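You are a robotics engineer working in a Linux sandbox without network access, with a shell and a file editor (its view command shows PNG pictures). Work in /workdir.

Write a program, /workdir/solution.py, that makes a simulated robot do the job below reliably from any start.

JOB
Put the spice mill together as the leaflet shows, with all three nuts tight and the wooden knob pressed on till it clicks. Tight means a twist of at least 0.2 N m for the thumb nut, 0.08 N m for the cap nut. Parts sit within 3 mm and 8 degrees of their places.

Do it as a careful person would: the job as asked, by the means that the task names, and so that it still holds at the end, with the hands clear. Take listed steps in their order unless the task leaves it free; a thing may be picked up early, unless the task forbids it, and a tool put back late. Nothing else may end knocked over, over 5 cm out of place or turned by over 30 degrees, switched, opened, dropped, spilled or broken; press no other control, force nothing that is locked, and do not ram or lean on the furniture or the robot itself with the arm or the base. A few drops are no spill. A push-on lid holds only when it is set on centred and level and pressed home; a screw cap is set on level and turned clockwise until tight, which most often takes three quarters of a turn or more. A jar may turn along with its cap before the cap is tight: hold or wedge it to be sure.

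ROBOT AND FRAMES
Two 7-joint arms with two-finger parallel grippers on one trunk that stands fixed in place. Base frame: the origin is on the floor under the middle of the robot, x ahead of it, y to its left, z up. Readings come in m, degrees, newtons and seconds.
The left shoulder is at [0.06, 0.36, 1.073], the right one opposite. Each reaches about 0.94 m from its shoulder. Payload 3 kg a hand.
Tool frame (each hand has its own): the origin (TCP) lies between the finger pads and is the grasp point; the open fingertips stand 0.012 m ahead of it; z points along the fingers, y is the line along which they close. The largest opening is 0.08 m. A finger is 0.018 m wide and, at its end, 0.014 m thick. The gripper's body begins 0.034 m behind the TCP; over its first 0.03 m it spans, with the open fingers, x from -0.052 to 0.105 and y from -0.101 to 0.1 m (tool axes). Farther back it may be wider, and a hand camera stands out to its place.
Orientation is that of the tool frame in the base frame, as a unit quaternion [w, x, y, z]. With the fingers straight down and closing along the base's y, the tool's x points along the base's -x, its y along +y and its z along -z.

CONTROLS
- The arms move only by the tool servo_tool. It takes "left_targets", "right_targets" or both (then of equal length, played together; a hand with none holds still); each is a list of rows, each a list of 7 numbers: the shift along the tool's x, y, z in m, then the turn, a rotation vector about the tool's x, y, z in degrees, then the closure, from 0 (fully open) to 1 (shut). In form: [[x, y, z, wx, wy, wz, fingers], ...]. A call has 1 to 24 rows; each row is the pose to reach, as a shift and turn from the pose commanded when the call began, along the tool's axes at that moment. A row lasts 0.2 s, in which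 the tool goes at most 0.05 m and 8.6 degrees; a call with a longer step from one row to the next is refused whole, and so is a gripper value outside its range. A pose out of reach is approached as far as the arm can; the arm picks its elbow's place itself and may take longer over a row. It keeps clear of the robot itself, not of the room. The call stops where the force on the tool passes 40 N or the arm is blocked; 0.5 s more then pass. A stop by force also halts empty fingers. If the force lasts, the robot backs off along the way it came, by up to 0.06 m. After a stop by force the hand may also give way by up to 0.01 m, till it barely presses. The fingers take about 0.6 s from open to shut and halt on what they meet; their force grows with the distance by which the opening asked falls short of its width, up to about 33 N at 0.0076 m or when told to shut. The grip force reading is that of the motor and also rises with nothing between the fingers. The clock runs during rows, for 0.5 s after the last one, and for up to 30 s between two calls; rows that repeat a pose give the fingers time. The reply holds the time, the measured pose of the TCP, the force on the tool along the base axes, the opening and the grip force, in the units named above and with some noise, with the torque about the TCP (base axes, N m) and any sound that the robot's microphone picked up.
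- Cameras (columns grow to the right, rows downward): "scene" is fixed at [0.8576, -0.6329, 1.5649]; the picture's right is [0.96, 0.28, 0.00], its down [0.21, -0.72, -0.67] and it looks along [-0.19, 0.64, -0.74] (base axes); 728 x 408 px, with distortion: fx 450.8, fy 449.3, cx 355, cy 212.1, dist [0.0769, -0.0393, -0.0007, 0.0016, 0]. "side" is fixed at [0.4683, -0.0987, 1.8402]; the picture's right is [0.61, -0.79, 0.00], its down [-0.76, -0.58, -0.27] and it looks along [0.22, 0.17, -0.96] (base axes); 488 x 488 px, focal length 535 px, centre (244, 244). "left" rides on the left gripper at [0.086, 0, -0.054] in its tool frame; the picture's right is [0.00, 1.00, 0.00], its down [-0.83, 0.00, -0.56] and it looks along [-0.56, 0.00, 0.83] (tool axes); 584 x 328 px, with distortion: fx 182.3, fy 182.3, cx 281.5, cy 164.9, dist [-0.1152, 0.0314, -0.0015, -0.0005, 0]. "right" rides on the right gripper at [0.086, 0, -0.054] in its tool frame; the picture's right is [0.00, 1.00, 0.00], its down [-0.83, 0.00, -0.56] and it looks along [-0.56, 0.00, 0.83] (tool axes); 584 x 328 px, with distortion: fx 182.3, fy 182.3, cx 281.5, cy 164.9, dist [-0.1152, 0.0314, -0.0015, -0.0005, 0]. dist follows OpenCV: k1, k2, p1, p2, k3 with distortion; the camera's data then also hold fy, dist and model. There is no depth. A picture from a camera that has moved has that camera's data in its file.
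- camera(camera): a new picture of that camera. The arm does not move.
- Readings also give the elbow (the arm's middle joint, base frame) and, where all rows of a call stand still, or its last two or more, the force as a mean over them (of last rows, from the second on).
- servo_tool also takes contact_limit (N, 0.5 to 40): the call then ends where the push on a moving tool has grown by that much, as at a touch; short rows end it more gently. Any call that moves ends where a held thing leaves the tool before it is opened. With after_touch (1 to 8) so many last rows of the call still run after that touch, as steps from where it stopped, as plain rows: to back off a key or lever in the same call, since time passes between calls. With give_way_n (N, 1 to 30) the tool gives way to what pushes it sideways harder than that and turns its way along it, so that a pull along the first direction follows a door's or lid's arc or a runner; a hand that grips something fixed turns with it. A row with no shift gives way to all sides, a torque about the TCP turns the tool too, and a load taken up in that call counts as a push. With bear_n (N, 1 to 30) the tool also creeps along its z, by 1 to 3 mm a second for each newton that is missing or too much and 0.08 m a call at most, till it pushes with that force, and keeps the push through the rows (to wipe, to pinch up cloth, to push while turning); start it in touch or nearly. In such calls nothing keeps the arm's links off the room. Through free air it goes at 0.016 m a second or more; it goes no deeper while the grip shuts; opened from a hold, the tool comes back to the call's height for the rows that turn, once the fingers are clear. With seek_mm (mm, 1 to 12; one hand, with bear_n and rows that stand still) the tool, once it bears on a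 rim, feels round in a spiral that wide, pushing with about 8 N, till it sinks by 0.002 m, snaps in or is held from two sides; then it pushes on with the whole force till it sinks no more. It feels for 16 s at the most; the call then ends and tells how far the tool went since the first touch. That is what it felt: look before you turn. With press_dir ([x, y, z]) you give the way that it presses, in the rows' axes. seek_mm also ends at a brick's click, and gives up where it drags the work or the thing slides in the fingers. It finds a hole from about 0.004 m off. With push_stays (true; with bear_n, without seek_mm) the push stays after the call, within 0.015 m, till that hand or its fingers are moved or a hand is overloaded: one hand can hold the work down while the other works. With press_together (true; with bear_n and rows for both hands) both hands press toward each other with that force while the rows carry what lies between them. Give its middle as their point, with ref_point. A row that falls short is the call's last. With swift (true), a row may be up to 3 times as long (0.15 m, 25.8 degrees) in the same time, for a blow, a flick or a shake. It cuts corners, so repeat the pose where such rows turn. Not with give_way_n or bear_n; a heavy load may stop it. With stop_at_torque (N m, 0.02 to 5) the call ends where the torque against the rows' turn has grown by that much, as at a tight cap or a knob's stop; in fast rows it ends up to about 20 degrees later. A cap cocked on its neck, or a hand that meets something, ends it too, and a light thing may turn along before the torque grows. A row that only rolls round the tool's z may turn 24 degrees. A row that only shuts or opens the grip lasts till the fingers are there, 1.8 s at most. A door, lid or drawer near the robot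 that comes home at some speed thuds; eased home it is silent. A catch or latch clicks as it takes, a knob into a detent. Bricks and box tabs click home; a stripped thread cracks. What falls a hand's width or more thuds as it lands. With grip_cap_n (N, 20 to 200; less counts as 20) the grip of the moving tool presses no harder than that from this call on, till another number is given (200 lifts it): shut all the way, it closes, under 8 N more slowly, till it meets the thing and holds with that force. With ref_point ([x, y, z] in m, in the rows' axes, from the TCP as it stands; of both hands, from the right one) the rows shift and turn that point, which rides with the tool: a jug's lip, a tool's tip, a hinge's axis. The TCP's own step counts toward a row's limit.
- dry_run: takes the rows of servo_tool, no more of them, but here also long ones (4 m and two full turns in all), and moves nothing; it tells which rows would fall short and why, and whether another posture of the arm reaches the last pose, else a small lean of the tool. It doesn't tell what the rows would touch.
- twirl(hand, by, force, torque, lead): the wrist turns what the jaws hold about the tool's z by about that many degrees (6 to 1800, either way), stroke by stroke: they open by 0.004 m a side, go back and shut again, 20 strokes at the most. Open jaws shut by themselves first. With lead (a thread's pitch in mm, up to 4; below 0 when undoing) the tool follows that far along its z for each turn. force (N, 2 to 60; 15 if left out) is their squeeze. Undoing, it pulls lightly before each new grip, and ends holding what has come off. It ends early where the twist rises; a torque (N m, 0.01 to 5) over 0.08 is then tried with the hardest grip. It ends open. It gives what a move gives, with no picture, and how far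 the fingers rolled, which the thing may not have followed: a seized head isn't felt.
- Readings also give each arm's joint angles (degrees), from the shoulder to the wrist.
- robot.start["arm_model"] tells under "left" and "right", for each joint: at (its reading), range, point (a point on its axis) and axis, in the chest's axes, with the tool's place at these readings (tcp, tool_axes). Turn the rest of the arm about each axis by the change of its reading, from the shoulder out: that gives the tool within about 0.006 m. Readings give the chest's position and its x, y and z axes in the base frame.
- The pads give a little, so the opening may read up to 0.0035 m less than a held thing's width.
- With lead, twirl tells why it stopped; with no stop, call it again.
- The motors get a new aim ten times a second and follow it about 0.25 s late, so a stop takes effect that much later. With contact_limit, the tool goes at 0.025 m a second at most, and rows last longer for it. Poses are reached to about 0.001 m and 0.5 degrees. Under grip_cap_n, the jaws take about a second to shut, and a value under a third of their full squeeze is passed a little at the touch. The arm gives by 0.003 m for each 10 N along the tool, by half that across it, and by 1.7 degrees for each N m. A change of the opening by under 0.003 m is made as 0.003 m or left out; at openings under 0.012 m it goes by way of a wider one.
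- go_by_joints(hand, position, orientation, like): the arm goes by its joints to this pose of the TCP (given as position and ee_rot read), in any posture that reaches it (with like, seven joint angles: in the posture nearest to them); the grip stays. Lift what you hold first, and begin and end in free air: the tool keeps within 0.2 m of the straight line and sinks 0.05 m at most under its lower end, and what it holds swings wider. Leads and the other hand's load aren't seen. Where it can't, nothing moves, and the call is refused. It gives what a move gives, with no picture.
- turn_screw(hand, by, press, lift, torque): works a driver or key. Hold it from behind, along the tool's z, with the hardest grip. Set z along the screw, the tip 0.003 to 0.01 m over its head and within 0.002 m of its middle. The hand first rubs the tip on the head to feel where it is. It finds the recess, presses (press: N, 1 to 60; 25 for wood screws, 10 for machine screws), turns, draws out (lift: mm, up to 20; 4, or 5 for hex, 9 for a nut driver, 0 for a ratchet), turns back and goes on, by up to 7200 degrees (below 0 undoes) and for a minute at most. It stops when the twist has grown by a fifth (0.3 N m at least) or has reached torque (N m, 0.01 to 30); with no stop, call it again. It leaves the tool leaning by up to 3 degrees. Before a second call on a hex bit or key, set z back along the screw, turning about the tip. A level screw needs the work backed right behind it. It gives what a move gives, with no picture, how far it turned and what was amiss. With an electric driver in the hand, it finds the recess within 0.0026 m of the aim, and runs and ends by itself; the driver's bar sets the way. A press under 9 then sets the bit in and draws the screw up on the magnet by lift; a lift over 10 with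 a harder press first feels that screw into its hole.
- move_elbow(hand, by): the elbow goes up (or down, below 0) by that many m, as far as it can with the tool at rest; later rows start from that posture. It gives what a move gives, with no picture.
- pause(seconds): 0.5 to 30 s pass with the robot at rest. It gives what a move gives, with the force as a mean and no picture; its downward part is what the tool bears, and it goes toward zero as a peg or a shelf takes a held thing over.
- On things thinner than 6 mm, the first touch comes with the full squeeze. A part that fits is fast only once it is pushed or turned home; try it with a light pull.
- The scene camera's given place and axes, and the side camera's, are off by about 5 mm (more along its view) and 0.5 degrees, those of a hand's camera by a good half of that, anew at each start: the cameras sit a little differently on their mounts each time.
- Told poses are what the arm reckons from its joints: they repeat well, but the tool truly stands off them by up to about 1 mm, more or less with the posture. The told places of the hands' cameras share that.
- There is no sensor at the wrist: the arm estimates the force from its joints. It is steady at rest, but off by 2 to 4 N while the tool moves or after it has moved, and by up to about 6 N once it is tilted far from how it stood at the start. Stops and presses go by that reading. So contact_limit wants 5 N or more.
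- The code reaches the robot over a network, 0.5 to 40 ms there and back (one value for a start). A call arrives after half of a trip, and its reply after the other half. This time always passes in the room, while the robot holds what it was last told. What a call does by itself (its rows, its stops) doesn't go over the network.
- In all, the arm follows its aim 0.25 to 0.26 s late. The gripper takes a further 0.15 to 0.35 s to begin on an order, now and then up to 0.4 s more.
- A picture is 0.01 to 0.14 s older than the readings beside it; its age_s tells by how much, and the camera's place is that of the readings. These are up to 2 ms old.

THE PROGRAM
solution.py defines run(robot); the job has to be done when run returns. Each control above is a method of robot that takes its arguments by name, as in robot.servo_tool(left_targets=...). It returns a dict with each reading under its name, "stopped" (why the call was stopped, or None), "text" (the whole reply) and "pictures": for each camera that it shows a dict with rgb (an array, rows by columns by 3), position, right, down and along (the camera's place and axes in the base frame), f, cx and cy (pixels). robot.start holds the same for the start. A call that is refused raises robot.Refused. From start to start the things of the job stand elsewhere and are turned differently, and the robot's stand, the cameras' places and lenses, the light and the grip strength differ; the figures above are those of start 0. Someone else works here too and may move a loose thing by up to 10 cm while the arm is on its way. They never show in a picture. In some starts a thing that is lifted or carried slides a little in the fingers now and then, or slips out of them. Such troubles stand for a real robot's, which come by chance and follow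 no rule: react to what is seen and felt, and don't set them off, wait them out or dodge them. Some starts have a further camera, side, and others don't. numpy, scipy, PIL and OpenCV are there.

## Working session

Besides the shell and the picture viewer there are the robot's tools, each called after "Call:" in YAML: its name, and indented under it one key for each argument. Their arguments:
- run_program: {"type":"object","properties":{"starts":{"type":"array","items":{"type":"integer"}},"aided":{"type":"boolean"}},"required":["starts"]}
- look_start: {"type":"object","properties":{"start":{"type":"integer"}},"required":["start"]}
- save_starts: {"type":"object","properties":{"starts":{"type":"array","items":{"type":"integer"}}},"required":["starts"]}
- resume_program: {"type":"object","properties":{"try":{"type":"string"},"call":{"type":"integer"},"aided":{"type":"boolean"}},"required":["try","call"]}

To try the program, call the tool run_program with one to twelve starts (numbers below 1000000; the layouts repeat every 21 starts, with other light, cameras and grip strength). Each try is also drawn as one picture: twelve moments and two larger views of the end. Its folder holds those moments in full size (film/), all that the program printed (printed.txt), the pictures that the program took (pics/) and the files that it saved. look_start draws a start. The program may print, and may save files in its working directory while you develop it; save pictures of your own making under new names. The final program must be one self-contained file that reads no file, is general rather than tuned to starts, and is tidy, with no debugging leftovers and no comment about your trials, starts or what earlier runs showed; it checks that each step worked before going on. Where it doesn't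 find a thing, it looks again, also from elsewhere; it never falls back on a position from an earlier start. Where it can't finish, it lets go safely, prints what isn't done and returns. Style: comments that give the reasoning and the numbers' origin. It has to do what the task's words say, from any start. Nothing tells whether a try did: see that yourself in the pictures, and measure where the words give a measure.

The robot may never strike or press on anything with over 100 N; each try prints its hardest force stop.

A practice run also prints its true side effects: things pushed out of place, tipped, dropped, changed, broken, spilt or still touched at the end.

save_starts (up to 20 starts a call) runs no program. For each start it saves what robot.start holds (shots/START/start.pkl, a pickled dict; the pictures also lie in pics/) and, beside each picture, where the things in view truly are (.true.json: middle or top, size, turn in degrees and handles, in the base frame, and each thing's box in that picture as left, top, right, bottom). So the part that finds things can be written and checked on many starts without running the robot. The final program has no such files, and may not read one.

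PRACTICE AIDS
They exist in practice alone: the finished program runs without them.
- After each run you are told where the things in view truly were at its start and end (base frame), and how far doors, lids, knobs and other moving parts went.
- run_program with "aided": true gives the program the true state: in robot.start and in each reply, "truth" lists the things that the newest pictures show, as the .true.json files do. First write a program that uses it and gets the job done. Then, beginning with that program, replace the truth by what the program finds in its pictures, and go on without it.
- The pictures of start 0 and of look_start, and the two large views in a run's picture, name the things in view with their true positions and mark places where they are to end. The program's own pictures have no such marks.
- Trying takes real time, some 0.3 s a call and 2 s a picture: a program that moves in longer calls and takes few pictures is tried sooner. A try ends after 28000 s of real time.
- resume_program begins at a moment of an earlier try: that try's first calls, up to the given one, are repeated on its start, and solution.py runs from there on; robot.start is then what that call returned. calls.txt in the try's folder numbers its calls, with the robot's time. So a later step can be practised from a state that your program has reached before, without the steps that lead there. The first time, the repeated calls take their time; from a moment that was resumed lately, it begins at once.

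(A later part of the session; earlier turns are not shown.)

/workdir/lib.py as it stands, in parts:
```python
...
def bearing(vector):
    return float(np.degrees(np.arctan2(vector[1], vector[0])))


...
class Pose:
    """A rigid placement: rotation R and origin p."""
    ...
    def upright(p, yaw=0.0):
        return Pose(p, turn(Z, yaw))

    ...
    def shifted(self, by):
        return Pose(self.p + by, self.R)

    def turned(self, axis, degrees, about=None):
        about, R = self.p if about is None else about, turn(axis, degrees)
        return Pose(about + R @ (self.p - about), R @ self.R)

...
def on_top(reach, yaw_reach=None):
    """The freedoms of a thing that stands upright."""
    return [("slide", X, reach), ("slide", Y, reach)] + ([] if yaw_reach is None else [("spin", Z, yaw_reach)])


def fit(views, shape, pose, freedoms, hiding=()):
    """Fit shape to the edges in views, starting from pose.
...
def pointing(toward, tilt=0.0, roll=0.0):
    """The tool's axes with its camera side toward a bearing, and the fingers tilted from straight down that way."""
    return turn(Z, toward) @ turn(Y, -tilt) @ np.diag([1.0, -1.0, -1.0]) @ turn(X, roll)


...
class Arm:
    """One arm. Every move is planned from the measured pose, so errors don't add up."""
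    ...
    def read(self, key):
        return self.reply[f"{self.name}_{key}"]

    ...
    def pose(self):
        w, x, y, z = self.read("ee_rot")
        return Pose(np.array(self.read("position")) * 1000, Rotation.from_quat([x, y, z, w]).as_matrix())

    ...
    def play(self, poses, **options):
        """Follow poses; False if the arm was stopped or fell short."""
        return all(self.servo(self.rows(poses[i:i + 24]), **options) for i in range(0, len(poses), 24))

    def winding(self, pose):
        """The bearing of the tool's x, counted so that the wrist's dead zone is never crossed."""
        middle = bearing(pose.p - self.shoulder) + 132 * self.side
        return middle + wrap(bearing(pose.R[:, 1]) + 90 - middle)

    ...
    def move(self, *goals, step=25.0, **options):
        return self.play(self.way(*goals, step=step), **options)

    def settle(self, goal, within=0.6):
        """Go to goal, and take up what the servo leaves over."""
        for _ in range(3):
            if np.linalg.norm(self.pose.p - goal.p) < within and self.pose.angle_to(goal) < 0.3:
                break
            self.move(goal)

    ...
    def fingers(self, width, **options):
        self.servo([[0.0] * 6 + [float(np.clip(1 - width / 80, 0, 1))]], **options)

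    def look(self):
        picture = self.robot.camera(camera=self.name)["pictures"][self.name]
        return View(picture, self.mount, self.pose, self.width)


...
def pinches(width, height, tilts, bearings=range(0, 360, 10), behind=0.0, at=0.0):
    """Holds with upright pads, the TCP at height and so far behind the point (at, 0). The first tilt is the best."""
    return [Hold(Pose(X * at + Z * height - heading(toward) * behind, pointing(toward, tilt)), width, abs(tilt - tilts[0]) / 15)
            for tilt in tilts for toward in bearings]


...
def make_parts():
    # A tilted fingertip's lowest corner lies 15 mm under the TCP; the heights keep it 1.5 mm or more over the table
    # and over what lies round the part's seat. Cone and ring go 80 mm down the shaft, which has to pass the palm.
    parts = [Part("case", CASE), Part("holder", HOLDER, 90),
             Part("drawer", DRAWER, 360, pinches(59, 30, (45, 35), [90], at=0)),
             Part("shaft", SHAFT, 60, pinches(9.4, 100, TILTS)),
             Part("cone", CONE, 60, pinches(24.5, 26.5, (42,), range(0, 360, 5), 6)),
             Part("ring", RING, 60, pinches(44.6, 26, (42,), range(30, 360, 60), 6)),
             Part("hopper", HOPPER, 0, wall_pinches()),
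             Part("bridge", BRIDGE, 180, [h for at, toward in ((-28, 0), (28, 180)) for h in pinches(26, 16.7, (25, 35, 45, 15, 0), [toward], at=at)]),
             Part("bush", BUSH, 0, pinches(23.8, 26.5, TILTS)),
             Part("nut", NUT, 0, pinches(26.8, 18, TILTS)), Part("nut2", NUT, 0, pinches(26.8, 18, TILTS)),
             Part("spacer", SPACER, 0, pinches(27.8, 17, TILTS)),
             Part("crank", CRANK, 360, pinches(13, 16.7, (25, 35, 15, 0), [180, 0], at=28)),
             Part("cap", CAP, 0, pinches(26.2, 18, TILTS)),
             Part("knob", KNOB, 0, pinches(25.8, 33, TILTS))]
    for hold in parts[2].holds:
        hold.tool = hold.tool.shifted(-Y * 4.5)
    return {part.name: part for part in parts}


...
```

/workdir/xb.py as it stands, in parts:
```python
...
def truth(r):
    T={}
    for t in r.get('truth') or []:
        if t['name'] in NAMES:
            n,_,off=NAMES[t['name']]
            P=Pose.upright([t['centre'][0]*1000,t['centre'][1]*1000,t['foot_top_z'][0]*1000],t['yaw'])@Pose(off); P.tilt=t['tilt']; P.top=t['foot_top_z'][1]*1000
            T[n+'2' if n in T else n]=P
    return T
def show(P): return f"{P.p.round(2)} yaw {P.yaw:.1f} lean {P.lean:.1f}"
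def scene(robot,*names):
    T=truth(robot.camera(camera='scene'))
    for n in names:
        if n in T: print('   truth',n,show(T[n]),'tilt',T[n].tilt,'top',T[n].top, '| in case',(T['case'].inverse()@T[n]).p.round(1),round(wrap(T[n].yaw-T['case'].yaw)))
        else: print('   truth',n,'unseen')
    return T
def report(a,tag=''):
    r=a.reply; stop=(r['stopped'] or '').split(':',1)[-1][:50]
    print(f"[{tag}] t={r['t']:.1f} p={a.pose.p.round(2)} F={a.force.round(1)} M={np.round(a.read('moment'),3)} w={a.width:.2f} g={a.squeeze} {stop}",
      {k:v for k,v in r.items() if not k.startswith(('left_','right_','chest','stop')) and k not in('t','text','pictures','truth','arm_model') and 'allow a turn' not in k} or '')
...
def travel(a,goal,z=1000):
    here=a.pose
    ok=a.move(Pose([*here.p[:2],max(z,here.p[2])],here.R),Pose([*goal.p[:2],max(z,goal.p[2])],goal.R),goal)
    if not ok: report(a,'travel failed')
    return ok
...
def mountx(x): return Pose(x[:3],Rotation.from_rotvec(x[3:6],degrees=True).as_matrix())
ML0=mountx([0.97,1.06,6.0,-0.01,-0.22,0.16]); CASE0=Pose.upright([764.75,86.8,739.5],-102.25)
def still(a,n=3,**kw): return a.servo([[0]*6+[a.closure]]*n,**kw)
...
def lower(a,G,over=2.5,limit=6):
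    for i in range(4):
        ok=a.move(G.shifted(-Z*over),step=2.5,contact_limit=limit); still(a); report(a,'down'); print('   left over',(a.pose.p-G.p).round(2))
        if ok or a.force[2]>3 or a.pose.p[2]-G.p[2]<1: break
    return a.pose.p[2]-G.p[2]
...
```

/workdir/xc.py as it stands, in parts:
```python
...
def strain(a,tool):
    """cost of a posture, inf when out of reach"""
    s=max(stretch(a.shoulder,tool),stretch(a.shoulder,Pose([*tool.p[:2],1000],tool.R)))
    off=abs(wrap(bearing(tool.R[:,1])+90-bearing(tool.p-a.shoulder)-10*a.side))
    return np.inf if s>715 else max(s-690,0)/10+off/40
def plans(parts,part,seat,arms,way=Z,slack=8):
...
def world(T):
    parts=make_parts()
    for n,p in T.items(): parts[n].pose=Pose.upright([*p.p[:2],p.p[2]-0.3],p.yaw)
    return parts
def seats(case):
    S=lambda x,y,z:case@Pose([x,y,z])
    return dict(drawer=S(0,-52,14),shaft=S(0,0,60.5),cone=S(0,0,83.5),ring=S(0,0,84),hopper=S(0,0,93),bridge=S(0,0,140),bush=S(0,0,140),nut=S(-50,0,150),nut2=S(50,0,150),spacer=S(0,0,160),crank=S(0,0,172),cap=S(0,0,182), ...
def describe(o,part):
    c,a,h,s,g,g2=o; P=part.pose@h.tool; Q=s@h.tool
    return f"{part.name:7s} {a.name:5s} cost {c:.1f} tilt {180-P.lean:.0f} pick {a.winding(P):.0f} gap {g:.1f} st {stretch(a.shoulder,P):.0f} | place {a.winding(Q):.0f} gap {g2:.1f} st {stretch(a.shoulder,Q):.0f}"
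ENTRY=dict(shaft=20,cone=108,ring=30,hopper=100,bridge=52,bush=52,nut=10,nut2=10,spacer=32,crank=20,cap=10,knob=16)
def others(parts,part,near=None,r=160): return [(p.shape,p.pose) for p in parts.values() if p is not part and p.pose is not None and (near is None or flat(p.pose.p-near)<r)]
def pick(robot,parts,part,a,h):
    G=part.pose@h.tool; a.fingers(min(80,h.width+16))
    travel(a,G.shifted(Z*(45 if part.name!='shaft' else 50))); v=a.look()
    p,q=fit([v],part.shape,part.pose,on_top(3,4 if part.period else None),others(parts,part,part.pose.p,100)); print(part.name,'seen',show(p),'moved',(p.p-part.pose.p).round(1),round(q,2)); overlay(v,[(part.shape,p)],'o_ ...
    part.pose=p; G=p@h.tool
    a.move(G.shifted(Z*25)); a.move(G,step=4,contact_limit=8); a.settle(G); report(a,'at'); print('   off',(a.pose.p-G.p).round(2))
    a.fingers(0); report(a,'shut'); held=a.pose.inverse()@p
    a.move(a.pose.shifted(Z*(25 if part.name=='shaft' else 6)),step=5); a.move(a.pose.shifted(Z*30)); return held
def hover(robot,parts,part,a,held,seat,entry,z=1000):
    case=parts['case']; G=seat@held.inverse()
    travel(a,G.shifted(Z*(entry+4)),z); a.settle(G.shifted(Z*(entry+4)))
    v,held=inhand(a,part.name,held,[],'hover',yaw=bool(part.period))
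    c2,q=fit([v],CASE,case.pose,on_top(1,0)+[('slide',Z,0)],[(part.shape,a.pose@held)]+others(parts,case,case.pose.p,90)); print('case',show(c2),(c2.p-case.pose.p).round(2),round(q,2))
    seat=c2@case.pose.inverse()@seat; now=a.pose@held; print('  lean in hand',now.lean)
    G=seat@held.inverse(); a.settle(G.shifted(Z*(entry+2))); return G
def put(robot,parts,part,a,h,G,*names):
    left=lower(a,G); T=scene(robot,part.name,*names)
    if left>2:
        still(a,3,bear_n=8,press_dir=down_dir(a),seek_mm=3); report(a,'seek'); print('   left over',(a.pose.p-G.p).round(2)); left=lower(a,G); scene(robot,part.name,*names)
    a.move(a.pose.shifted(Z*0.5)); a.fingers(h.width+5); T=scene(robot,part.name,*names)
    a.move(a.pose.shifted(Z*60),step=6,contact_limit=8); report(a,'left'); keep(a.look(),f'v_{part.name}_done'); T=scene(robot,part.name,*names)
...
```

```bash
cd /workdir && cat x9.py x10.py tplan.py tplan2.py dev.py mont.py; cat shots/0/pics/000_scene.true.json | head -80; ls shots/0 shots/0/pics
```

```text
def run(robot):
    L,R=Arm(robot,'left'),Arm(robot,'right'); parts=world(truth(robot.start))
    L.move(Pose([400,450,1100],L.pose.R))
    calibrate(R,parts['case'].pose); travel(R,Pose([400,-450,1100],pointing(0,35)))
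    parts['case'].pose=case=calibrate(L,parts['case'].pose); S=seats(case); S['hopper']=case@Pose([0,0,97])
    d=parts['drawer']; into=case.R[:,1]
    for i in range(3):
        o=plans(parts,d,S['drawer'].shifted(-into*14),[L],-into)[0]; print(describe(o,d)); h=o[2]
        held=pick(robot,parts,d,L,h); v,held=inhand(L,'drawer',held,yaw=True)
        G=S['drawer'].shifted(Z*1.3)@held.inverse()
        if travel(L,G.shifted(-into*92+Z*0),960): break
        still(L,8); d.pose=world(scene(robot,'drawer'))['drawer'].pose
    L.settle(G.shifted(-into*88))
    v,held=inhand(L,'drawer',held,tag='hover',yaw=True); scene(robot,'drawer')
    G=S['drawer'].shifted(Z*1.3)@held.inverse(); L.settle(G.shifted(-into*87))
    L.move(G.shifted(-into*14),step=4,contact_limit=7); report(L,'in'); scene(robot,'drawer')
    L.move(L.pose.shifted(-Z*1)); L.fingers(70); L.move(L.pose.shifted(-into*45+Z*0)); scene(robot,'drawer'); L.look()
    L.fingers(36)
    P=Pose(S['drawer']([0,-8.5,38])-into*14.85,pointing(bearing(into),45)); L.move(P.shifted(-into*25)); L.move(P.shifted(into*3),step=2,contact_limit=8); report(L,'push'); print((L.pose.p-P.p)@into); still(L); report(L,'push')
    L.move(P.shifted(-into*30)); scene(robot,'drawer'); keep(L.look(),'v_drawer_done'); d.pose=S['drawer']
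    for n in('shaft','cone','ring','hopper'):
        seat=S[n]
        if n=='cone': seat=Pose(seat.p,parts['shaft'].pose.R)
        do(robot,parts,n,[L],seat,*(['shaft'] if n=='cone' else []))
    travel(L,Pose([400,450,1100],pointing(0,35)))
    for n in('bridge','bush'): do(robot,parts,n,[R],S[n])
    part=parts['nut']; o=plans(parts,part,S['nut2'],[R])[0]; print(describe(o,part)); _,a,h,s,_,_=o
    held=pick(robot,parts,part,a,h); G=hover(robot,parts,part,a,held,s,ENTRY['nut']); print('G',G.p,a.winding(G))
    lower(a,G); scene(robot,'nut','nut2')
def run(robot):
    L,R=Arm(robot,'left'),Arm(robot,'right'); case=Pose.upright([764.72,86.71,739.9],-102.3); into=case.R[:,1]; side=case.R[:,0]
    P=L.pose; report(L,'start')
    for dz,dx in((0,0),(-1,0),(1,0),(2,0),(-0.5,1),(-0.5,-1),(-0.5,2),(-0.5,-2),(-0.5,3),(-0.5,-3),(-0.5,0)):
        Q=P.shifted(Z*dz+side*dx); L.settle(Q,0.4); ok=L.move(Q.shifted(into*12),step=2,contact_limit=6)
        print(dz,dx,ok,(case.R.T@(L.pose.p-P.p)).round(1),L.force.round(1))
        L.move(Q)
    if not ok: return
    L.move(Q.shifted(into*20),step=2,contact_limit=6); Q=L.pose; scene(robot,'drawer')
    for d in(side,-side,Z,-Z):
        L.move(Q.shifted(d*6),step=0.7,contact_limit=5); print(d.round(),(case.R.T@(L.pose.p-Q.p)).round(1),L.force.round(1)); scene(robot,'drawer'); L.move(Q)
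exec(open('lib.py').read()+open('xb.py').read()+open('xc.py').read())
import dev,time,sys
class Rb: pass
for s in range(21):
    rb=Rb(); rb.start=pickle.load(open(f'shots/{s}/start.pkl','rb')); arms=[Arm(rb,'left'),Arm(rb,'right')]
    TT=dict(dev.things(s+21) if s<3 else {}); TT.update(dev.things(s))
    parts=world(truth({'truth':list(TT.values())})); S=seats(parts['case'].pose)
    print('layout',s,[n for n,p in parts.items() if p.pose is None])
    for n in 'drawer shaft cone ring hopper bridge bush nut nut2 spacer crank cap knob'.split():
        p=parts[n]
        if p.pose is None: p.pose=S[n]; continue
        t=time.time(); seat=S[n].shifted(-S[n].R[:,1]*14) if n=='drawer' else S[n]
        o=plans(parts,p,seat,arms,-S[n].R[:,1] if n=='drawer' else Z)
        if not o or o[0][0]>5 or len(sys.argv)>1: print('  ',describe(o[0],p) if o else n+' NONE',len(o),round(time.time()-t,1))
        p.pose=S[n]
exec(open('lib.py').read()+open('xb.py').read()+open('xc.py').read())
import dev,time,sys
class Rb: pass
ORDER='drawer shaft cone ring hopper bridge bush nut nut2 spacer crank cap knob'.split()
def setup(s,n):
    rb=Rb(); rb.start=pickle.load(open(f'shots/{s}/start.pkl','rb')); arms=[Arm(rb,'left'),Arm(rb,'right')]
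    TT=dict(dev.things(s+21) if s<3 else {}); TT.update(dev.things(s))
    parts=world(truth({'truth':list(TT.values())})); S=seats(parts['case'].pose)
    for m in ORDER[:ORDER.index(n)]: parts[m].pose=S[m]
    return arms,parts,S
if __name__=='__main__':
  for s,n in ((2,'nut'),(14,'cap'),(13,'cone')):
    arms,parts,S=setup(s,n); p=parts[n]; C=cloud(parts,p); print(s,n,show(p.pose),show(S[n]))
    for a in arms:
        g=[(round(room(p.pose@h.tool,h.width+16,C),1),round(a.winding(p.pose@h.tool)),round(180-h.tool.lean)) for h in p.holds if strain(a,p.pose@h.tool)<np.inf]
        print(' pick',a.name,sorted(g)[::-1][:10])
        g=[(round(room(S[n]@h.tool,h.width+5,C),1),round(a.winding(S[n]@h.tool)),round(180-h.tool.lean)) for h in p.holds if strain(a,S[n]@h.tool)<np.inf]
        print(' place',a.name,sorted(g)[::-1][:10])
  for n in('ring','hopper'):
    for s in range(21):
        arms,parts,S=setup(s,n); o=plans(parts,parts[n],S[n],arms); print(s,describe(o[0],parts[n]) if o else n+' NONE',len(o))
import json, numpy as np, cv2, pickle
from PIL import Image
def loadpic(path):
    d=json.load(open(path.replace('.png','.json')))
    for k in ('position','right','down','along'): d[k]=np.array(d[k],float)
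    d['rgb']=np.array(Image.open(path).convert('RGB'))
    return d
def K(p): return np.array([[p['f'],0,p['cx']],[0,p.get('fy',p['f']),p['cy']],[0,0,1.]])
def ray(p,uv):
    uv=np.array(uv,float).reshape(-1,1,2)
    n=cv2.undistortPointsIter(uv,K(p),np.array(p.get('dist',[0]*5),float),None,None,(3,50,1e-9)).reshape(-1,2)
    d=n[:,:1]*p['right']+n[:,1:]*p['down']+p['along']
    return d/np.linalg.norm(d,axis=1,keepdims=True)
def onz(p,uv,z):
    d=ray(p,uv); return p['position']+d*((z-p['position'][2])/d[:,2:])
def tri(obs):
    A=np.zeros((3,3));b=np.zeros(3)
    for p,uv in obs:
        d=ray(p,uv)[0];M=np.eye(3)-np.outer(d,d);A+=M;b+=M@p['position']
    return np.linalg.solve(A,b)
def proj(p,X):
    X=np.array(X,float).reshape(-1,3)-p['position']
    z=X@p['along'];x=X@p['right']/z;y=X@p['down']/z
    k1,k2,p1,p2,k3=p.get('dist',[0]*5)
    r2=x*x+y*y;s=1+r2*(k1+r2*(k2+r2*k3))
    return np.c_[p['f']*(x*s+2*p1*x*y+p2*(r2+2*x*x))+p['cx'],p.get('fy',p['f'])*(y*s+p1*(r2+2*y*y)+2*p2*x*y)+p['cy']]
import glob
def things(s):
    th={}
    for f in sorted(glob.glob(f'/workdir/shots/{s}/pics/*.true.json')):
        for t in json.load(open(f))['things']: th[(t['name'],tuple(t['centre']))]=t
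    T={}
    for (n,c),t in th.items(): T[n+'2' if n in T else n]=t
    return T
import sys
from PIL import Image, ImageDraw
out=sys.argv[1]; cols=int(sys.argv[2]); sc=float(sys.argv[3]); fs=sys.argv[4:]
ims=[Image.open(f).convert('RGB') for f in fs]
w=int(max(i.width for i in ims)*sc);h=int(max(i.height for i in ims)*sc)
W=Image.new('RGB',(w*cols,h*((len(ims)+cols-1)//cols)))
for i,m in enumerate(ims):
    m=m.resize((int(m.width*sc),int(m.height*sc)),Image.LANCZOS); ImageDraw.Draw(m).text((3,3),fs[i].split('/')[-1],fill=(255,0,255))
    W.paste(m,((i%cols)*w,(i//cols)*h))
W.save(out)
{"time_s": 0.0, "things": [{"name": "mill case", "centre": [0.765, 0.087, 0.82], "size": [0.15, 0.13, 0.16], "yaw": -102.0, "tilt": 0, "foot_top_z": [0.74, 0.9], "box": [362, 157, 437, 251]}, {"name": "spice drawer", "centre": [0.656, 0.23, 0.761], "size": [0.06, 0.111, 0.043], "yaw": -90.0, "tilt": 0, "foot_top_z": [0.74, 0.783], "box": [351, 150, 395, 183]}, {"name": "mill shaft", "centre": [0.779, 0.236, 0.813], "size": [0.017, 0.017, 0.131], "yaw": -80.0, "tilt": 0, "foot_top_z": [0.747, 0.878], "box": [415, 137, 425, 174]}, {"name": "cone burr", "centre": [0.688, 0.297, 0.752], "size": [0.029, 0.029, 0.024], "yaw": -55.0, "tilt": 0, "foot_top_z": [0.74, 0.764], "box": [384, 150, 395, 159]}, {"name": "ring burr", "centre": [0.688, 0.372, 0.75], "size": [0.045, 0.052, 0.021], "yaw": -98.0, "tilt": 0, "foot_top_z": [0.74, 0.761], "box": [387, 130, 405, 148]}, {"name": "brass hopper", "centre": [0.918, 0.339, 0.761], "size": [0.082, 0.082, 0.042], "yaw": -116.0, "tilt": 0, "foot_top_z": [0.74, 0.782], "box": [464, 142, 496, 172]}, {"name": "iron bridge", "centre": [0.839, -0.101, 0.745], "size": [0.126, 0.026, 0.01], "yaw": -103.0, "tilt": 0, "foot_top_z": [0.74, 0.75], "box": [396, 266,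 433, 319]}, {"name": "bronze bush", "centre": [0.666, -0.091, 0.75], "size": [0.024, 0.024, 0.02], "yaw": -62.0, "tilt": 0, "foot_top_z": [0.74, 0.76], "box": [332, 259, 343, 271]}, {"name": "spacer ring", "centre": [0.76, -0.121, 0.746], "size": [0.028, 0.028, 0.012], "yaw": -114.0, "tilt": 0, "foot_top_z": [0.74, 0.752], "box": [369, 282, 383, 296]}, {"name": "crank arm", "centre": [0.63, -0.004, 0.753], "size": [0.106, 0.027, 0.026], "yaw": -90.0, "tilt": 0, "foot_top_z": [0.74, 0.766], "box": [324, 216, 345, 253]}, {"name": "thumb nut", "centre": [0.715, -0.176, 0.748], "size": [0.027, 0.027, 0.015], "yaw": -83.0, "tilt": 0, "foot_top_z": [0.74, 0.755], "box": [341, 298, 354, 312]}, {"name": "thumb nut", "centre": [0.772, -0.304, 0.748], "size": [0.027, 0.027, 0.015], "yaw": -67.0, "tilt": 0, "foot_top_z": [0.74, 0.755], "box": [350, 364, 365, 381]}, {"name": "cap nut", "centre": [0.745, -0.24, 0.751], "size": [0.027, 0.027, 0.021], "yaw": -75.0, "tilt": 0, "foot_top_z": [0.74, 0.761], "box": [346, 329, 360, 346]}, {"name": "wooden knob", "centre": [0.597, -0.163, 0.757], "size": [0.026, 0.026, 0.034], "yaw": -93.0, "tilt": 0, "foot_top_z": [0.74, 0.774], "box": [289, 275, 301, 292]}, {"name": "shaft holder", "centre": [0.779, 0.236, 0.753], "size": [0.06, 0.06, 0.026], "yaw": -80.0, "tilt": 0, "foot_top_z": [0.74, 0.766], "box": [406, 164, 430, 185]}]}shots/0:
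pics
start.pkl

shots/0/pics:
000_left.json
000_left.png
000_left.true.json
000_right.json
000_right.png
000_right.true.json
000_scene.json
000_scene.png
000_scene.true.json
000_side.json
000_side.png
000_side.true.json
```

View /workdir/start0/pics/000_scene.png

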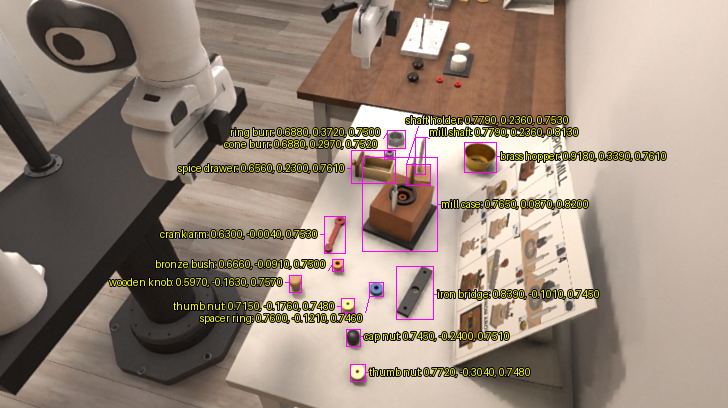

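View /workdir/start0/pics/000_side.png

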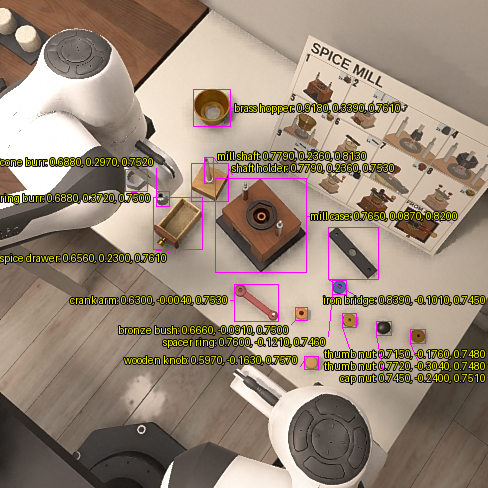

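```bash
cd /workdir && ls runs; tail -5 runs/015_start0/calls.txt; tail -30 runs/015_start0/printed.txt; cat mk.sh; ls start0 start0/pics tmp | head -60
```

```text
002_start0
003_start0
004_start0
006_start0
007_start0
008_start0
009_start0
010_start0
011_start0
012_start0
013_start0
014_start0
015_start0
016_start0
017_start0
018_start0
159 223.6 s servo_tool
160 223.6 s camera
161 226.5 s servo_tool
162 226.5 s camera
163 226.5 s camera
hopper seen [918.25 338.92 739.7 ] yaw -116.0 lean 0.0 moved [ 0.3 -0.1  0. ] 0.89
[at] t=166.9 p=[909.  376.5 778.1] F=[ 2.2 -0.1  0.7] M=[-0.07  0.53 -0.33] w=18.50 g=0.1 stop=None {}
   off [ 0.06  0.22 -0.5 ]
[shut] t=168.0 p=[909.1 376.2 778.6] F=[ 1.4 -0.6  0.3] M=[-0.02  0.31 -0.35] w=4.70 g=32.3 stop=None {}
hopper hover moved [ 0.86  0.73 -0.12] lean 0.3 1.1 yaw -0.3 q 0.6
case [765.08  87.17 739.3 ] yaw -102.0 lean 0.0 [0.43 0.49 0.27] 0.94
  lean in hand 1.1467039668685226
[down] t=188.6 p=[745.2 120.3 875.2] F=[0.9 0.4 1. ] M=[ 0.13  0.52 -0.43] w=4.70 g=32.7 stop=None {}
   left over [-0.47  0.26  3.91]
[down] t=190.9 p=[745.1 120.3 875.2] F=[0.5 0.2 1. ] M=[ 0.13  0.47 -0.49] w=4.70 g=32.5 stop=None {}
   left over [-0.57  0.26  3.91]
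[down] t=193.2 p=[745.1 120.2 875.3] F=[ 0.6 -1.2  1.2] M=[ 0.25  0.5  -0.34] w=4.70 g=32.6 stop=None {}
   left over [-0.57  0.16  4.01]
[down] t=195.4 p=[745.3 120.2 875.3] F=[-0.1 -1.6  1.2] M=[ 0.24  0.42 -0.26] w=4.70 g=33.1 stop=None {}
   left over [-0.37  0.16  4.01]
   truth hopper [764.  88. 836.] yaw -100.0 lean 0.0 tilt 1 top 881.0 | in case [-0.8 -1.2 96. ] 2
[seek] t=212.6 p=[744.6 121.1 873.7] F=[-1.2 -2.2  7.1] M=[-0.06 -0.1  -0.14] w=4.70 g=33.7 stop=None {'the left tool went since the first touch': [-0.0008, 0.0009, -0.0013]}
   left over [-1.07  1.06  2.41]
[down] t=214.8 p=[744.3 119.6 874.4] F=[ 1.  -2.2  1.7] M=[-0.04  0.22 -0.33] w=4.70 g=33.1 stop=None {}
   left over [-1.37 -0.44  3.11]
[down] t=217.2 p=[745.1 119.9 874.5] F=[ 0.3 -1.5  0.1] M=[-0.06  0.23 -0.38] w=4.50 g=33.2 stop=None {}
   left over [-0.57 -0.14  3.21]
[down] t=219.4 p=[744.1 119.6 874.5] F=[ 1.1 -0.5  0. ] M=[-0.02  0.34 -0.42] w=4.50 g=32.9 stop=None {}
   left over [-1.57 -0.44  3.21]
[down] t=221.6 p=[744.3 119.5 874.7] F=[-0.4 -1.1 -0.2] M=[ 0.05  0.17 -0.4 ] w=4.50 g=32.7 stop=None {}
   left over [-1.37 -0.54  3.41]
   truth hopper [763.  88. 836.] yaw -99.0 lean 0.0 tilt 2 top 881.0 | in case [-0.6 -2.2 96. ] 3
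   truth hopper [764.  88. 837.] yaw -99.0 lean 0.0 tilt 0 top 879.0 | in case [-0.8 -1.2 97. ] 3
[left] t=226.5 p=[744.  119.7 934.4] F=[ 0.  -1.7 -0.2] M=[ 0.08  0.25 -0.32] w=7.00 g=0.0 stop=None {}
   truth hopper [764.  86. 837.] yaw -98.0 lean 0.0 tilt 0 top 879.0 | in case [ 1.2 -0.8 97. ] 4
#!/bin/bash
cd /workdir; cat src/[a-y]_*.py > lib.py
start0:
pics

start0/pics:
000_left.json
000_left.png
000_right.json
000_right.png
000_scene.json
000_scene.png
000_side.json
000_side.png

tmp:
l.png
m.png
m2.png
o.png
```

```bash
cd /workdir && python - <<'E'
import re
s=open('src/e_plan.py').read()
s=s.replace("[h for at, toward in ((-28, 0), (28, 180)) for h in pinches(26, 16.7, (25, 35, 45, 15, 0), [toward], at=at)]","[h for at in (-28, 28) for h in pinches(26, 16.7, (10, 0, 20, 30, 40, -10, -20), [0, 180], at=at)]")
open('src/e_plan.py','w').write(s)
s=open('xc.py').read()
s=s.replace("    return np.inf if s>715 else","    rel=(a.winding(tool)-bearing(tool.p-a.shoulder))*a.side\n    return np.inf if s>715 or not -35<rel<290 else")
s=s.replace("hopper=S(0,0,93)","hopper=S(0,0,97)")
s=s.replace("""    a.move(G.shifted(Z*25)); a.move(G,step=4,contact_limit=8); a.settle(G); report(a,'at')""","""    if q<0.5: return None
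    a.move(G.shifted(Z*25)); ok=a.move(G,step=4,contact_limit=8); v=a.look(); p2,q=fit([v],part.shape,p,on_top(1,0 if part.period else None),others(parts,part,part.pose.p,100)); print('  again',(p2.p-p.p).round(1),q,ok)
    if q<0.5 or not ok: a.move(G.shifted(Z*50)); return None
    a.settle(G); report(a,'at')""")
s+='''
def allseen(robot):
    T=truth(robot.camera(camera='side')); T.update(truth(robot.camera(camera='scene'))); return T
def fetch(robot,parts,name,arms,seat):
    part=parts[name]
    for i in range(3):
        o=plans(parts,part,seat,arms)[0]; print(describe(o,part)); _,a,h,s,_,_=o
        held=pick(robot,parts,part,a,h)
        if held is not None: return a,h,s,held
        part.pose=world(allseen(robot))[name].pose; print('refound',show(part.pose))
def do(robot,parts,name,arms,seat,*names):
    part=parts[name]; a,h,s,held=fetch(robot,parts,name,arms,seat)
    G=hover(robot,parts,part,a,held,s,ENTRY[name]); put(robot,parts,part,a,h,G,*names); part.pose=s
    return a
'''
open('xc.py','w').write(s)
E
./mk.sh
cat > x11.py <<'E'
def run(robot):
    L,R=Arm(robot,'left'),Arm(robot,'right'); L.mount=ML0; R.mount=mountx([-0.08,0.11,-2.64,-0.16,-0.12,-0.17])
    travel(L,Pose([400,450,1100],pointing(0,35)))
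    parts=world(allseen(robot)); case=parts['case'].pose=Pose.upright([764.72,86.71,739.9],-102.3); S=seats(case)
    for n in('shaft','cone','ring','hopper'): parts[n].pose=S[n]
    for n in('bridge','bush'): do(robot,parts,n,[R],S[n],'shaft')
    a,h,s,held=fetch(robot,parts,'nut',[R],S['nut2']); G=hover(robot,parts,parts['nut'],a,held,s,ENTRY['nut']); print('G',G.p,G.R,a.winding(G))
    lower(a,G); scene(robot,'nut','nut2')
E
cat lib.py xb.py xc.py x11.py > solution.py
```

```text
(no output)
```

Call:
resume_program:
  try: "015_start0"
  call: 161
  aided: true

```text
start 0: the program ran to its end; ended at 329 s after 85 calls; force stops 1, the hardest at 40 N; side effects: mill nut0 is still touched; picture: runs/019_start0/film.png
truly, at the start (base frame, m): mill case middle [0.765, 0.087, 0.82], turned -102.0 degrees; spice drawer middle [0.656, 0.23, 0.761], turned -90.0 degrees; mill shaft middle [0.779, 0.236, 0.813], turned -80.0 degrees; cone burr middle [0.688, 0.297, 0.752], turned -55.0 degrees; ring burr middle [0.688, 0.372, 0.75], turned -98.0 degrees; brass hopper middle [0.918, 0.339, 0.761], turned -116.0 degrees; iron bridge middle [0.839, -0.101, 0.745], turned -103.0 degrees; bronze bush middle [0.666, -0.091, 0.75], turned -62.0 degrees; spacer ring middle [0.76, -0.121, 0.746], turned -114.0 degrees; crank arm middle [0.63, -0.004, 0.753], turned -90.0 degrees; thumb nut middle [0.715, -0.176, 0.748], turned -83.0 degrees; thumb nut middle [0.772, -0.304, 0.748], turned -67.0 degrees; cap nut middle [0.745, -0.24, 0.751], turned -75.0 degrees; wooden knob middle [0.597, -0.163, 0.757], turned -93.0 degrees; shaft holder middle [0.779, 0.236, 0.753], turned -80.0 degrees
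truly, at the end (base frame, m): mill case middle [0.765, 0.087, 0.82], turned -102.0 degrees; spice drawer middle [0.643, 0.093, 0.767], turned -109.0 degrees; mill shaft middle [0.779, 0.236, 0.813], turned -80.0 degrees; cone burr middle [0.688, 0.297, 0.752], turned -55.0 degrees; ring burr middle [0.688, 0.372, 0.75], turned -98.0 degrees; brass hopper middle [0.918, 0.339, 0.761], turned -116.0 degrees; iron bridge middle [0.765, 0.086, 0.885], turned -102.0 degrees; bronze bush middle [0.765, 0.086, 0.89], turned -91.0 degrees; spacer ring middle [0.76, -0.121, 0.746], turned -114.0 degrees; crank arm middle [0.63, -0.004, 0.753], turned -90.0 degrees; thumb nut middle [0.754, 0.038, 0.903], turned -76.0 degrees; thumb nut middle [0.772, -0.304, 0.748], turned -67.0 degrees; cap nut middle [0.745, -0.24, 0.751], turned -75.0 degrees; wooden knob middle [0.597, -0.163, 0.757], turned -93.0 degrees; shaft holder middle [0.779, 0.236, 0.753], turned -80.0 degrees; mill leaflet middle [1.01, -0.021, 0.873], turned -84.0 degrees
 -1.1] M=[ 0.25  0.04 -0.15] w=22.70 g=33.8  
bush hover moved [0.67 0.78 0.02] lean 0.1 1.1 yaw -0.0 q 0.83
case [766.77  86.28 738.9 ] yaw -102.1 lean 0.0 [ 2.05 -0.43 -1.  ] 0.95
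  lean in hand 1.092160780907258
[down] t=292.0 p=[766.6  86.3 906.9] F=[1.1 0.9 3.2] M=[-0.08  0.14 -0.14] w=22.70 g=32.6  
   left over [0.24 0.08 1.21]
   truth bush [765.  86. 880.] yaw -91.0 lean 0.0 tilt 1 top 900.0 | in case [  1.    0.2 140. ] 11
   truth shaft [779. 236. 747.] yaw -80.0 lean 0.0 tilt 0 top 878.0 | in case [-148.7  -17.3    7. ] 22
   truth bush [765.  87. 880.] yaw -91.0 lean 0.0 tilt 0 top 900.0 | in case [  0.   0. 140.] 11
   truth shaft [779. 236. 747.] yaw -80.0 lean 0.0 tilt 0 top 878.0 | in case [-148.7  -17.3    7. ] 22
[left] t=297.5 p=[766.5  85.8 963.2] F=[ 0.3  1.  -2.8] M=[-0.19 -0.13 -0.1 ] w=28.60 g=0.1  
   truth bush [765.  87. 880.] yaw -91.0 lean 0.0 tilt 0 top 900.0 | in case [  0.   0. 140.] 11
   truth shaft [779. 236. 747.] yaw -80.0 lean 0.0 tilt 0 top 878.0 | in case [-148.7  -17.3    7. ] 22
nut     right cost 3.3 tilt 35 pick 7 gap 19.6 st 528 | place 8 gap 3.0 st 617
nut seen [ 716.25 -175.5   739.7 ] yaw -83.0 lean 0.0 moved [1.3 0.5 0. ] 0.84
  again [-0.2 -0.3  0. ] 0.8572074770927429 True
[at] t=306.8 p=[ 715.9 -175.5  757.5] F=[ 0.8  2.3 -0.5] M=[ 0.02  0.07 -0.22] w=42.70 g=0.0  
   off [-0.35 -0.   -0.2 ]
[shut] t=308.5 p=[ 716.  -175.6  757.5] F=[ 0.9  2.  -0.4] M=[ 0.04  0.13 -0.2 ] w=26.30 g=33.4  
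nut hover moved [1.03 0.26 0.04] lean 0.3 2.3 yaw 0.0 q 0.91
case [766.39  86.8  739.69] yaw -101.9 lean 0.0 [ 1.67  0.09 -0.21] 0.93
  lean in hand 2.326131385101916
G [755.44258017  37.59298049 907.49203608] [[ 0.83146331  0.13785303  0.53820564]
 [ 0.11672965 -0.990451    0.07335533]
 [ 0.54317857  0.00183229 -0.8396152 ]] 7.923642569160961
[down] t=322.3 p=[755.7  38.1 914.2] F=[ 1.6  1.7 -1. ] M=[0.17 0.   0.06] w=26.10 g=32.8  
   left over [0.26 0.51 6.71]
[down] t=324.6 p=[755.7  38.1 914.2] F=[ 1.6  2.  -0.2] M=[0.07 0.   0.09] w=26.10 g=32.6  
   left over [0.26 0.51 6.71]
[down] t=326.9 p=[755.7  38.1 914.2] F=[ 1.7  2.  -0.3] M=[0.06 0.   0.08] w=26.10 g=32.8  
   left over [0.26 0.51 6.71]
[down] t=329.2 p=[755.7  38.1 914.2] F=[ 1.7  2.  -0.2] M=[0.06 0.   0.1 ] w=26.10 g=32.8  
   left over [0.26 0.51 6.71]
   truth nut [754.  38. 896.] yaw -76.0 lean 0.0 tilt 0 top 911.0 | in case [ 50.2  -0.6 156. ] 26
   truth nut2 [ 772. -304.  740.] yaw -67.0 lean 0.0 tilt 0 top 755.0 | in case [381.   88.1   0. ] 35
```

View /workdir/runs/019_start0/film.png

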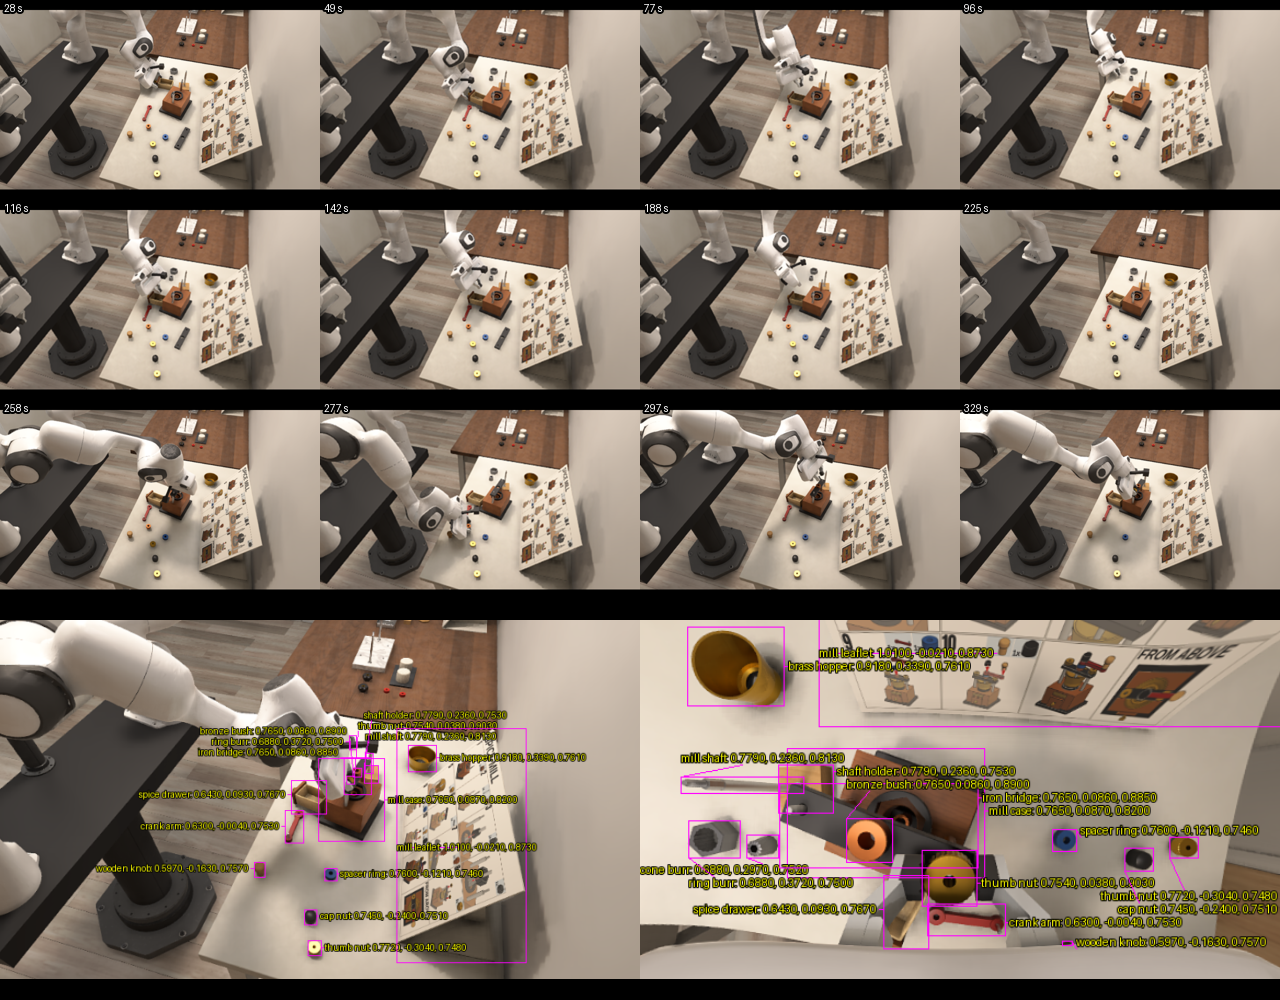

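```bash
cd /workdir && cat runs/019_start0/printed.txt | head -40; head -5 runs/019_start0/calls.txt; head -3 runs/015_start0/calls.txt; head -30 runs/015_start0/printed.txt
```

```text
bridge  right cost 12.4 tilt 20 pick -103 gap 21.6 st 700 | place -102 gap 2.4 st 682
bridge seen [ 839.93 -100.53  739.7 ] yaw -102.8 lean 0.0 moved [0.9 0.5 0. ] 0.99
  again [0.3 1.1 0. ] 0.9408945441246033 True
[at] t=238.5 p=[ 834.2 -127.9  756.3] F=[ 1.2  0.1 -1.7] M=[0.42 0.01 0.03] w=41.90 g=0.0  
   off [ 0.46 -0.06 -0.1 ]
[shut] t=240.1 p=[ 834.1 -127.9  756.2] F=[ 1.3  0.1 -1.1] M=[0.16 0.11 0.02] w=25.70 g=32.9  
bridge hover moved [1.25 1.36 0.06] lean 0.1 0.1 yaw 0.2 q 0.81
case [766.49  87.85 738.95] yaw -101.9 lean 0.0 [ 1.77  1.14 -0.95] 0.8
  lean in hand 0.13593851795727296
[down] t=257.5 p=[759.1  59.1 896.3] F=[2.5 0.9 0.6] M=[0.25 0.35 0.05] w=25.70 g=33.4  
   left over [-0.61  0.01  0.85]
   truth bridge [764.  86. 880.] yaw -102.0 lean 0.0 tilt 0 top 890.0 | in case [  1.2  -0.8 140. ] 0
   truth shaft [779. 236. 747.] yaw -80.0 lean 0.0 tilt 0 top 878.0 | in case [-148.7  -17.3    7. ] 22
   truth bridge [764.  86. 880.] yaw -102.0 lean 0.0 tilt 0 top 890.0 | in case [  1.2  -0.8 140. ] 0
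   truth shaft [779. 236. 747.] yaw -80.0 lean 0.0 tilt 0 top 878.0 | in case [-148.7  -17.3    7. ] 22
[left] t=262.6 p=[759.9  59.3 957. ] F=[ 1.1  0.2 -2.3] M=[0.14 0.07 0.01] w=30.80 g=0.1  
   truth bridge [764.  86. 880.] yaw -102.0 lean 0.0 tilt 0 top 890.0 | in case [  1.2  -0.8 140. ] 0
   truth shaft [779. 236. 747.] yaw -80.0 lean 0.0 tilt 0 top 878.0 | in case [-148.7  -17.3    7. ] 22
bush    right cost 4.8 tilt 35 pick 18 gap 9.3 st 508 | place -12 gap 2.1 st 673
bush seen [667.06 -90.08 739.7 ] yaw -62.0 lean 0.0 moved [1.1 0.9 0. ] 0.94
  again [-0.1 -0.2  0. ] 0.862960934638977 True
[at] t=276.8 p=[666.6 -89.6 766.6] F=[ 2.   0.4 -1.7] M=[ 0.5  -0.07 -0.12] w=39.80 g=0.0  
   off [-0.46  0.48  0.4 ]
[shut] t=277.9 p=[666.4 -89.5 766.5] F=[ 1.6  0.9 -1.1] M=[ 0.25  0.04 -0.15] w=22.70 g=33.8  
bush hover moved [0.67 0.78 0.02] lean 0.1 1.1 yaw -0.0 q 0.83
case [766.77  86.28 738.9 ] yaw -102.1 lean 0.0 [ 2.05 -0.43 -1.  ] 0.95
  lean in hand 1.092160780907258
[down] t=292.0 p=[766.6  86.3 906.9] F=[1.1 0.9 3.2] M=[-0.08  0.14 -0.14] w=22.70 g=32.6  
   left over [0.24 0.08 1.21]
   truth bush [765.  86. 880.] yaw -91.0 lean 0.0 tilt 1 top 900.0 | in case [  1.    0.2 140. ] 11
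   truth shaft [779. 236. 747.] yaw -80.0 lean 0.0 tilt 0 top 878.0 | in case [-148.7  -17.3    7. ] 22
   truth bush [765.  87. 880.] yaw -91.0 lean 0.0 tilt 0 top 900.0 | in case [  0.   0. 140.] 11
   truth shaft [779. 236. 747.] yaw -80.0 lean 0.0 tilt 0 top 878.0 | in case [-148.7  -17.3    7. ] 22
[left] t=297.5 p=[766.5  85.8 963.2] F=[ 0.3  1.  -2.8] M=[-0.19 -0.13 -0.1 ] w=28.60 g=0.1  
   truth bush [765.  87. 880.] yaw -91.0 lean 0.0 tilt 0 top 900.0 | in case [  0.   0. 140.] 11
   truth shaft [779. 236. 747.] yaw -80.0 lean 0.0 tilt 0 top 878.0 | in case [-148.7  -17.3    7. ] 22
nut     right cost 3.3 tilt 35 pick 7 gap 19.6 st 528 | place 8 gap 3.0 st 617
nut seen [ 716.25 -175.5   739.7 ] yaw -83.0 lean 0.0 moved [1.3 0.5 0. ] 0.84
  again [-0.2 -0.3  0. ] 0.8572074770927429 True
[at] t=306.8 p=[ 715.9 -175.5  757.5] F=[ 0.8  2.3 -0.5] M=[ 0.02  0.07 -0.22] w=42.70 g=0.0  
1 3.0 s servo_tool
2 5.9 s servo_tool
3 5.9 s camera
4 10.4 s servo_tool
5 10.4 s camera
1 3.0 s servo_tool
2 5.9 s servo_tool
3 5.9 s camera
  cal [-4.5  0.8  3.7] 0.91
  cal [0.5 3.7 3.9] 0.87
  cal [ 2.4 -1.   5.5] 0.89
  cal [-0.4  0.7  6.2] 0.95
  linear [7.646e+02 8.660e+01 7.392e+02 6.000e-01 1.100e+00 6.200e+00]
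  mount [1.12 0.8  6.33] [-0.04 -0.14 -0.13] [764.66  86.68 739.03] yaw -101.9 lean 0.0 0.9125366806983948
drawer  left  cost 2.3 tilt 45 pick 0 gap 23.3 st 429 | place -12 gap 3.8 st 520
drawer seen [627.15 229.47 739.7 ] yaw -89.6 lean 0.0 moved [-0.8 -0.5  0. ] 0.67
[at] t=27.9 p=[622.5 229.4 769.5] F=[ 0.4 -1.6  0.9] M=[ 0.12  0.44 -0.24] w=75.10 g=0.0 stop=None {}
   off [-0.15 -0.04 -0.2 ]
[shut] t=29.7 p=[622.5 229.5 769.4] F=[ 0.7 -1.4  0.8] M=[ 0.12  0.47 -0.29] w=59.60 g=32.9 stop=None {}
drawer held moved [ 1.47 -0.32 -0.01] lean 0.0 0.1 yaw 0.2 q 0.71
[travel failed] t=33.3 p=[623.1 229.5 896.3] F=[ 1.2 -0.2  0.4] M=[ 0.1   0.26 -0.33] w=0.00 g=23.0 stop=stopped in row 5 (left hand): the held thing left the tool; the commanded pose is now the measured one {'stopped in row 5 (left hand)': 'the held thing left the tool; the commanded pose is now the measured one'}
drawer hover moved [-2.96 -1.99 -0.04] lean 0.1 0.6 yaw 2.4 q 0.09
   truth drawer [606.11 232.44 740.  ] yaw -95.0 lean 0.0 tilt 0 top 783.0 | in case [-109.2 -185.7    0. ] 7
[in] t=42.5 p=[696.6 103.8 784. ] F=[ 0.  -0.8 -0.8] M=[-0.03  0.09 -0.31] w=0.00 g=23.4 stop=None {}
   truth drawer [606.11 232.44 740.  ] yaw -95.0 lean 0.0 tilt 0 top 783.0 | in case [-109.2 -185.7    0. ] 7
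   truth drawer [606.11 232.44 740.  ] yaw -95.0 lean 0.0 tilt 0 top 783.0 | in case [-109.2 -185.7    0. ] 7
[push] t=50.8 p=[693.1 101.6 790.7] F=[ 1.  -0.3  0.9] M=[-0.16  0.41 -0.43] w=36.20 g=0.0 stop=None {}
2.255258971771755
[push] t=52.0 p=[693.2 101.7 790.9] F=[ 1.  -0.3  0.9] M=[-0.16  0.41 -0.43] w=36.20 g=0.0 stop=None {}
   truth drawer [606.11 232.44 740.  ] yaw -95.0 lean 0.0 tilt 0 top 783.0 | in case [-109.2 -185.7    0. ] 7
shaft   left  cost 0.8 tilt 35 pick -10 gap 14.2 st 549 | place -32 gap 15.2 st 569
shaft seen [779.17 235.97 746.7 ] yaw -80.6 lean 0.0 moved [ 0.2 -0.   0. ] 0.77
[at] t=64.5 p=[779.1 236.7 846.7] F=[1.2 0.7 0.7] M=[ 0.07  0.27 -0.4 ] w=25.00 g=0.1 stop=None {}
   off [-0.07  0.73  0.  ]
[shut] t=65.8 p=[779.1 236.4 846.8] F=[1.3 0.6 0.8] M=[ 0.06  0.28 -0.4 ] w=9.20 g=33.3 stop=None {}
shaft hover moved [ 0.24 -0.45 -0.  ] lean 0.3 0.2 yaw 3.0 q 0.8
case [764.93  86.08 739.21] yaw -101.9 lean 0.0 [ 0.28 -0.6   0.19] 0.93
  lean in hand 0.21814624315989598
```

```bash
cd /workdir && tail -4 runs/019_start0/calls.txt; cat > x12.py <<'E'
def run(robot):
    R=Arm(robot,'right'); a=R; axis=a.pose.p.copy(); P=a.pose
    def sweep(deg,**kw):
        n=int(np.ceil(abs(deg)/7.5)); H=a.pose
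        return a.play([H.turned(Z,deg*k/n,axis) for k in range(1,n+1)],**kw)
    for i in range(14):
        ok=sweep(-45 if i else -15,stop_at_torque=0.3); report(a,'turn'); 
        if i%2==0 or not ok: scene(robot,'nut')
        if not ok: break
        a.fingers(33); a.move(P.turned(Z,30,axis)); a.settle(P.turned(Z,30,axis)); a.fingers(0); report(a,'shut')
    still(a); report(a,'still'); print(a.reply['text'])
E
cat lib.py xb.py xc.py x12.py > solution.py
```

```text
243 326.9 s servo_tool
244 328.1 s servo_tool
245 329.2 s servo_tool
246 329.2 s camera
```

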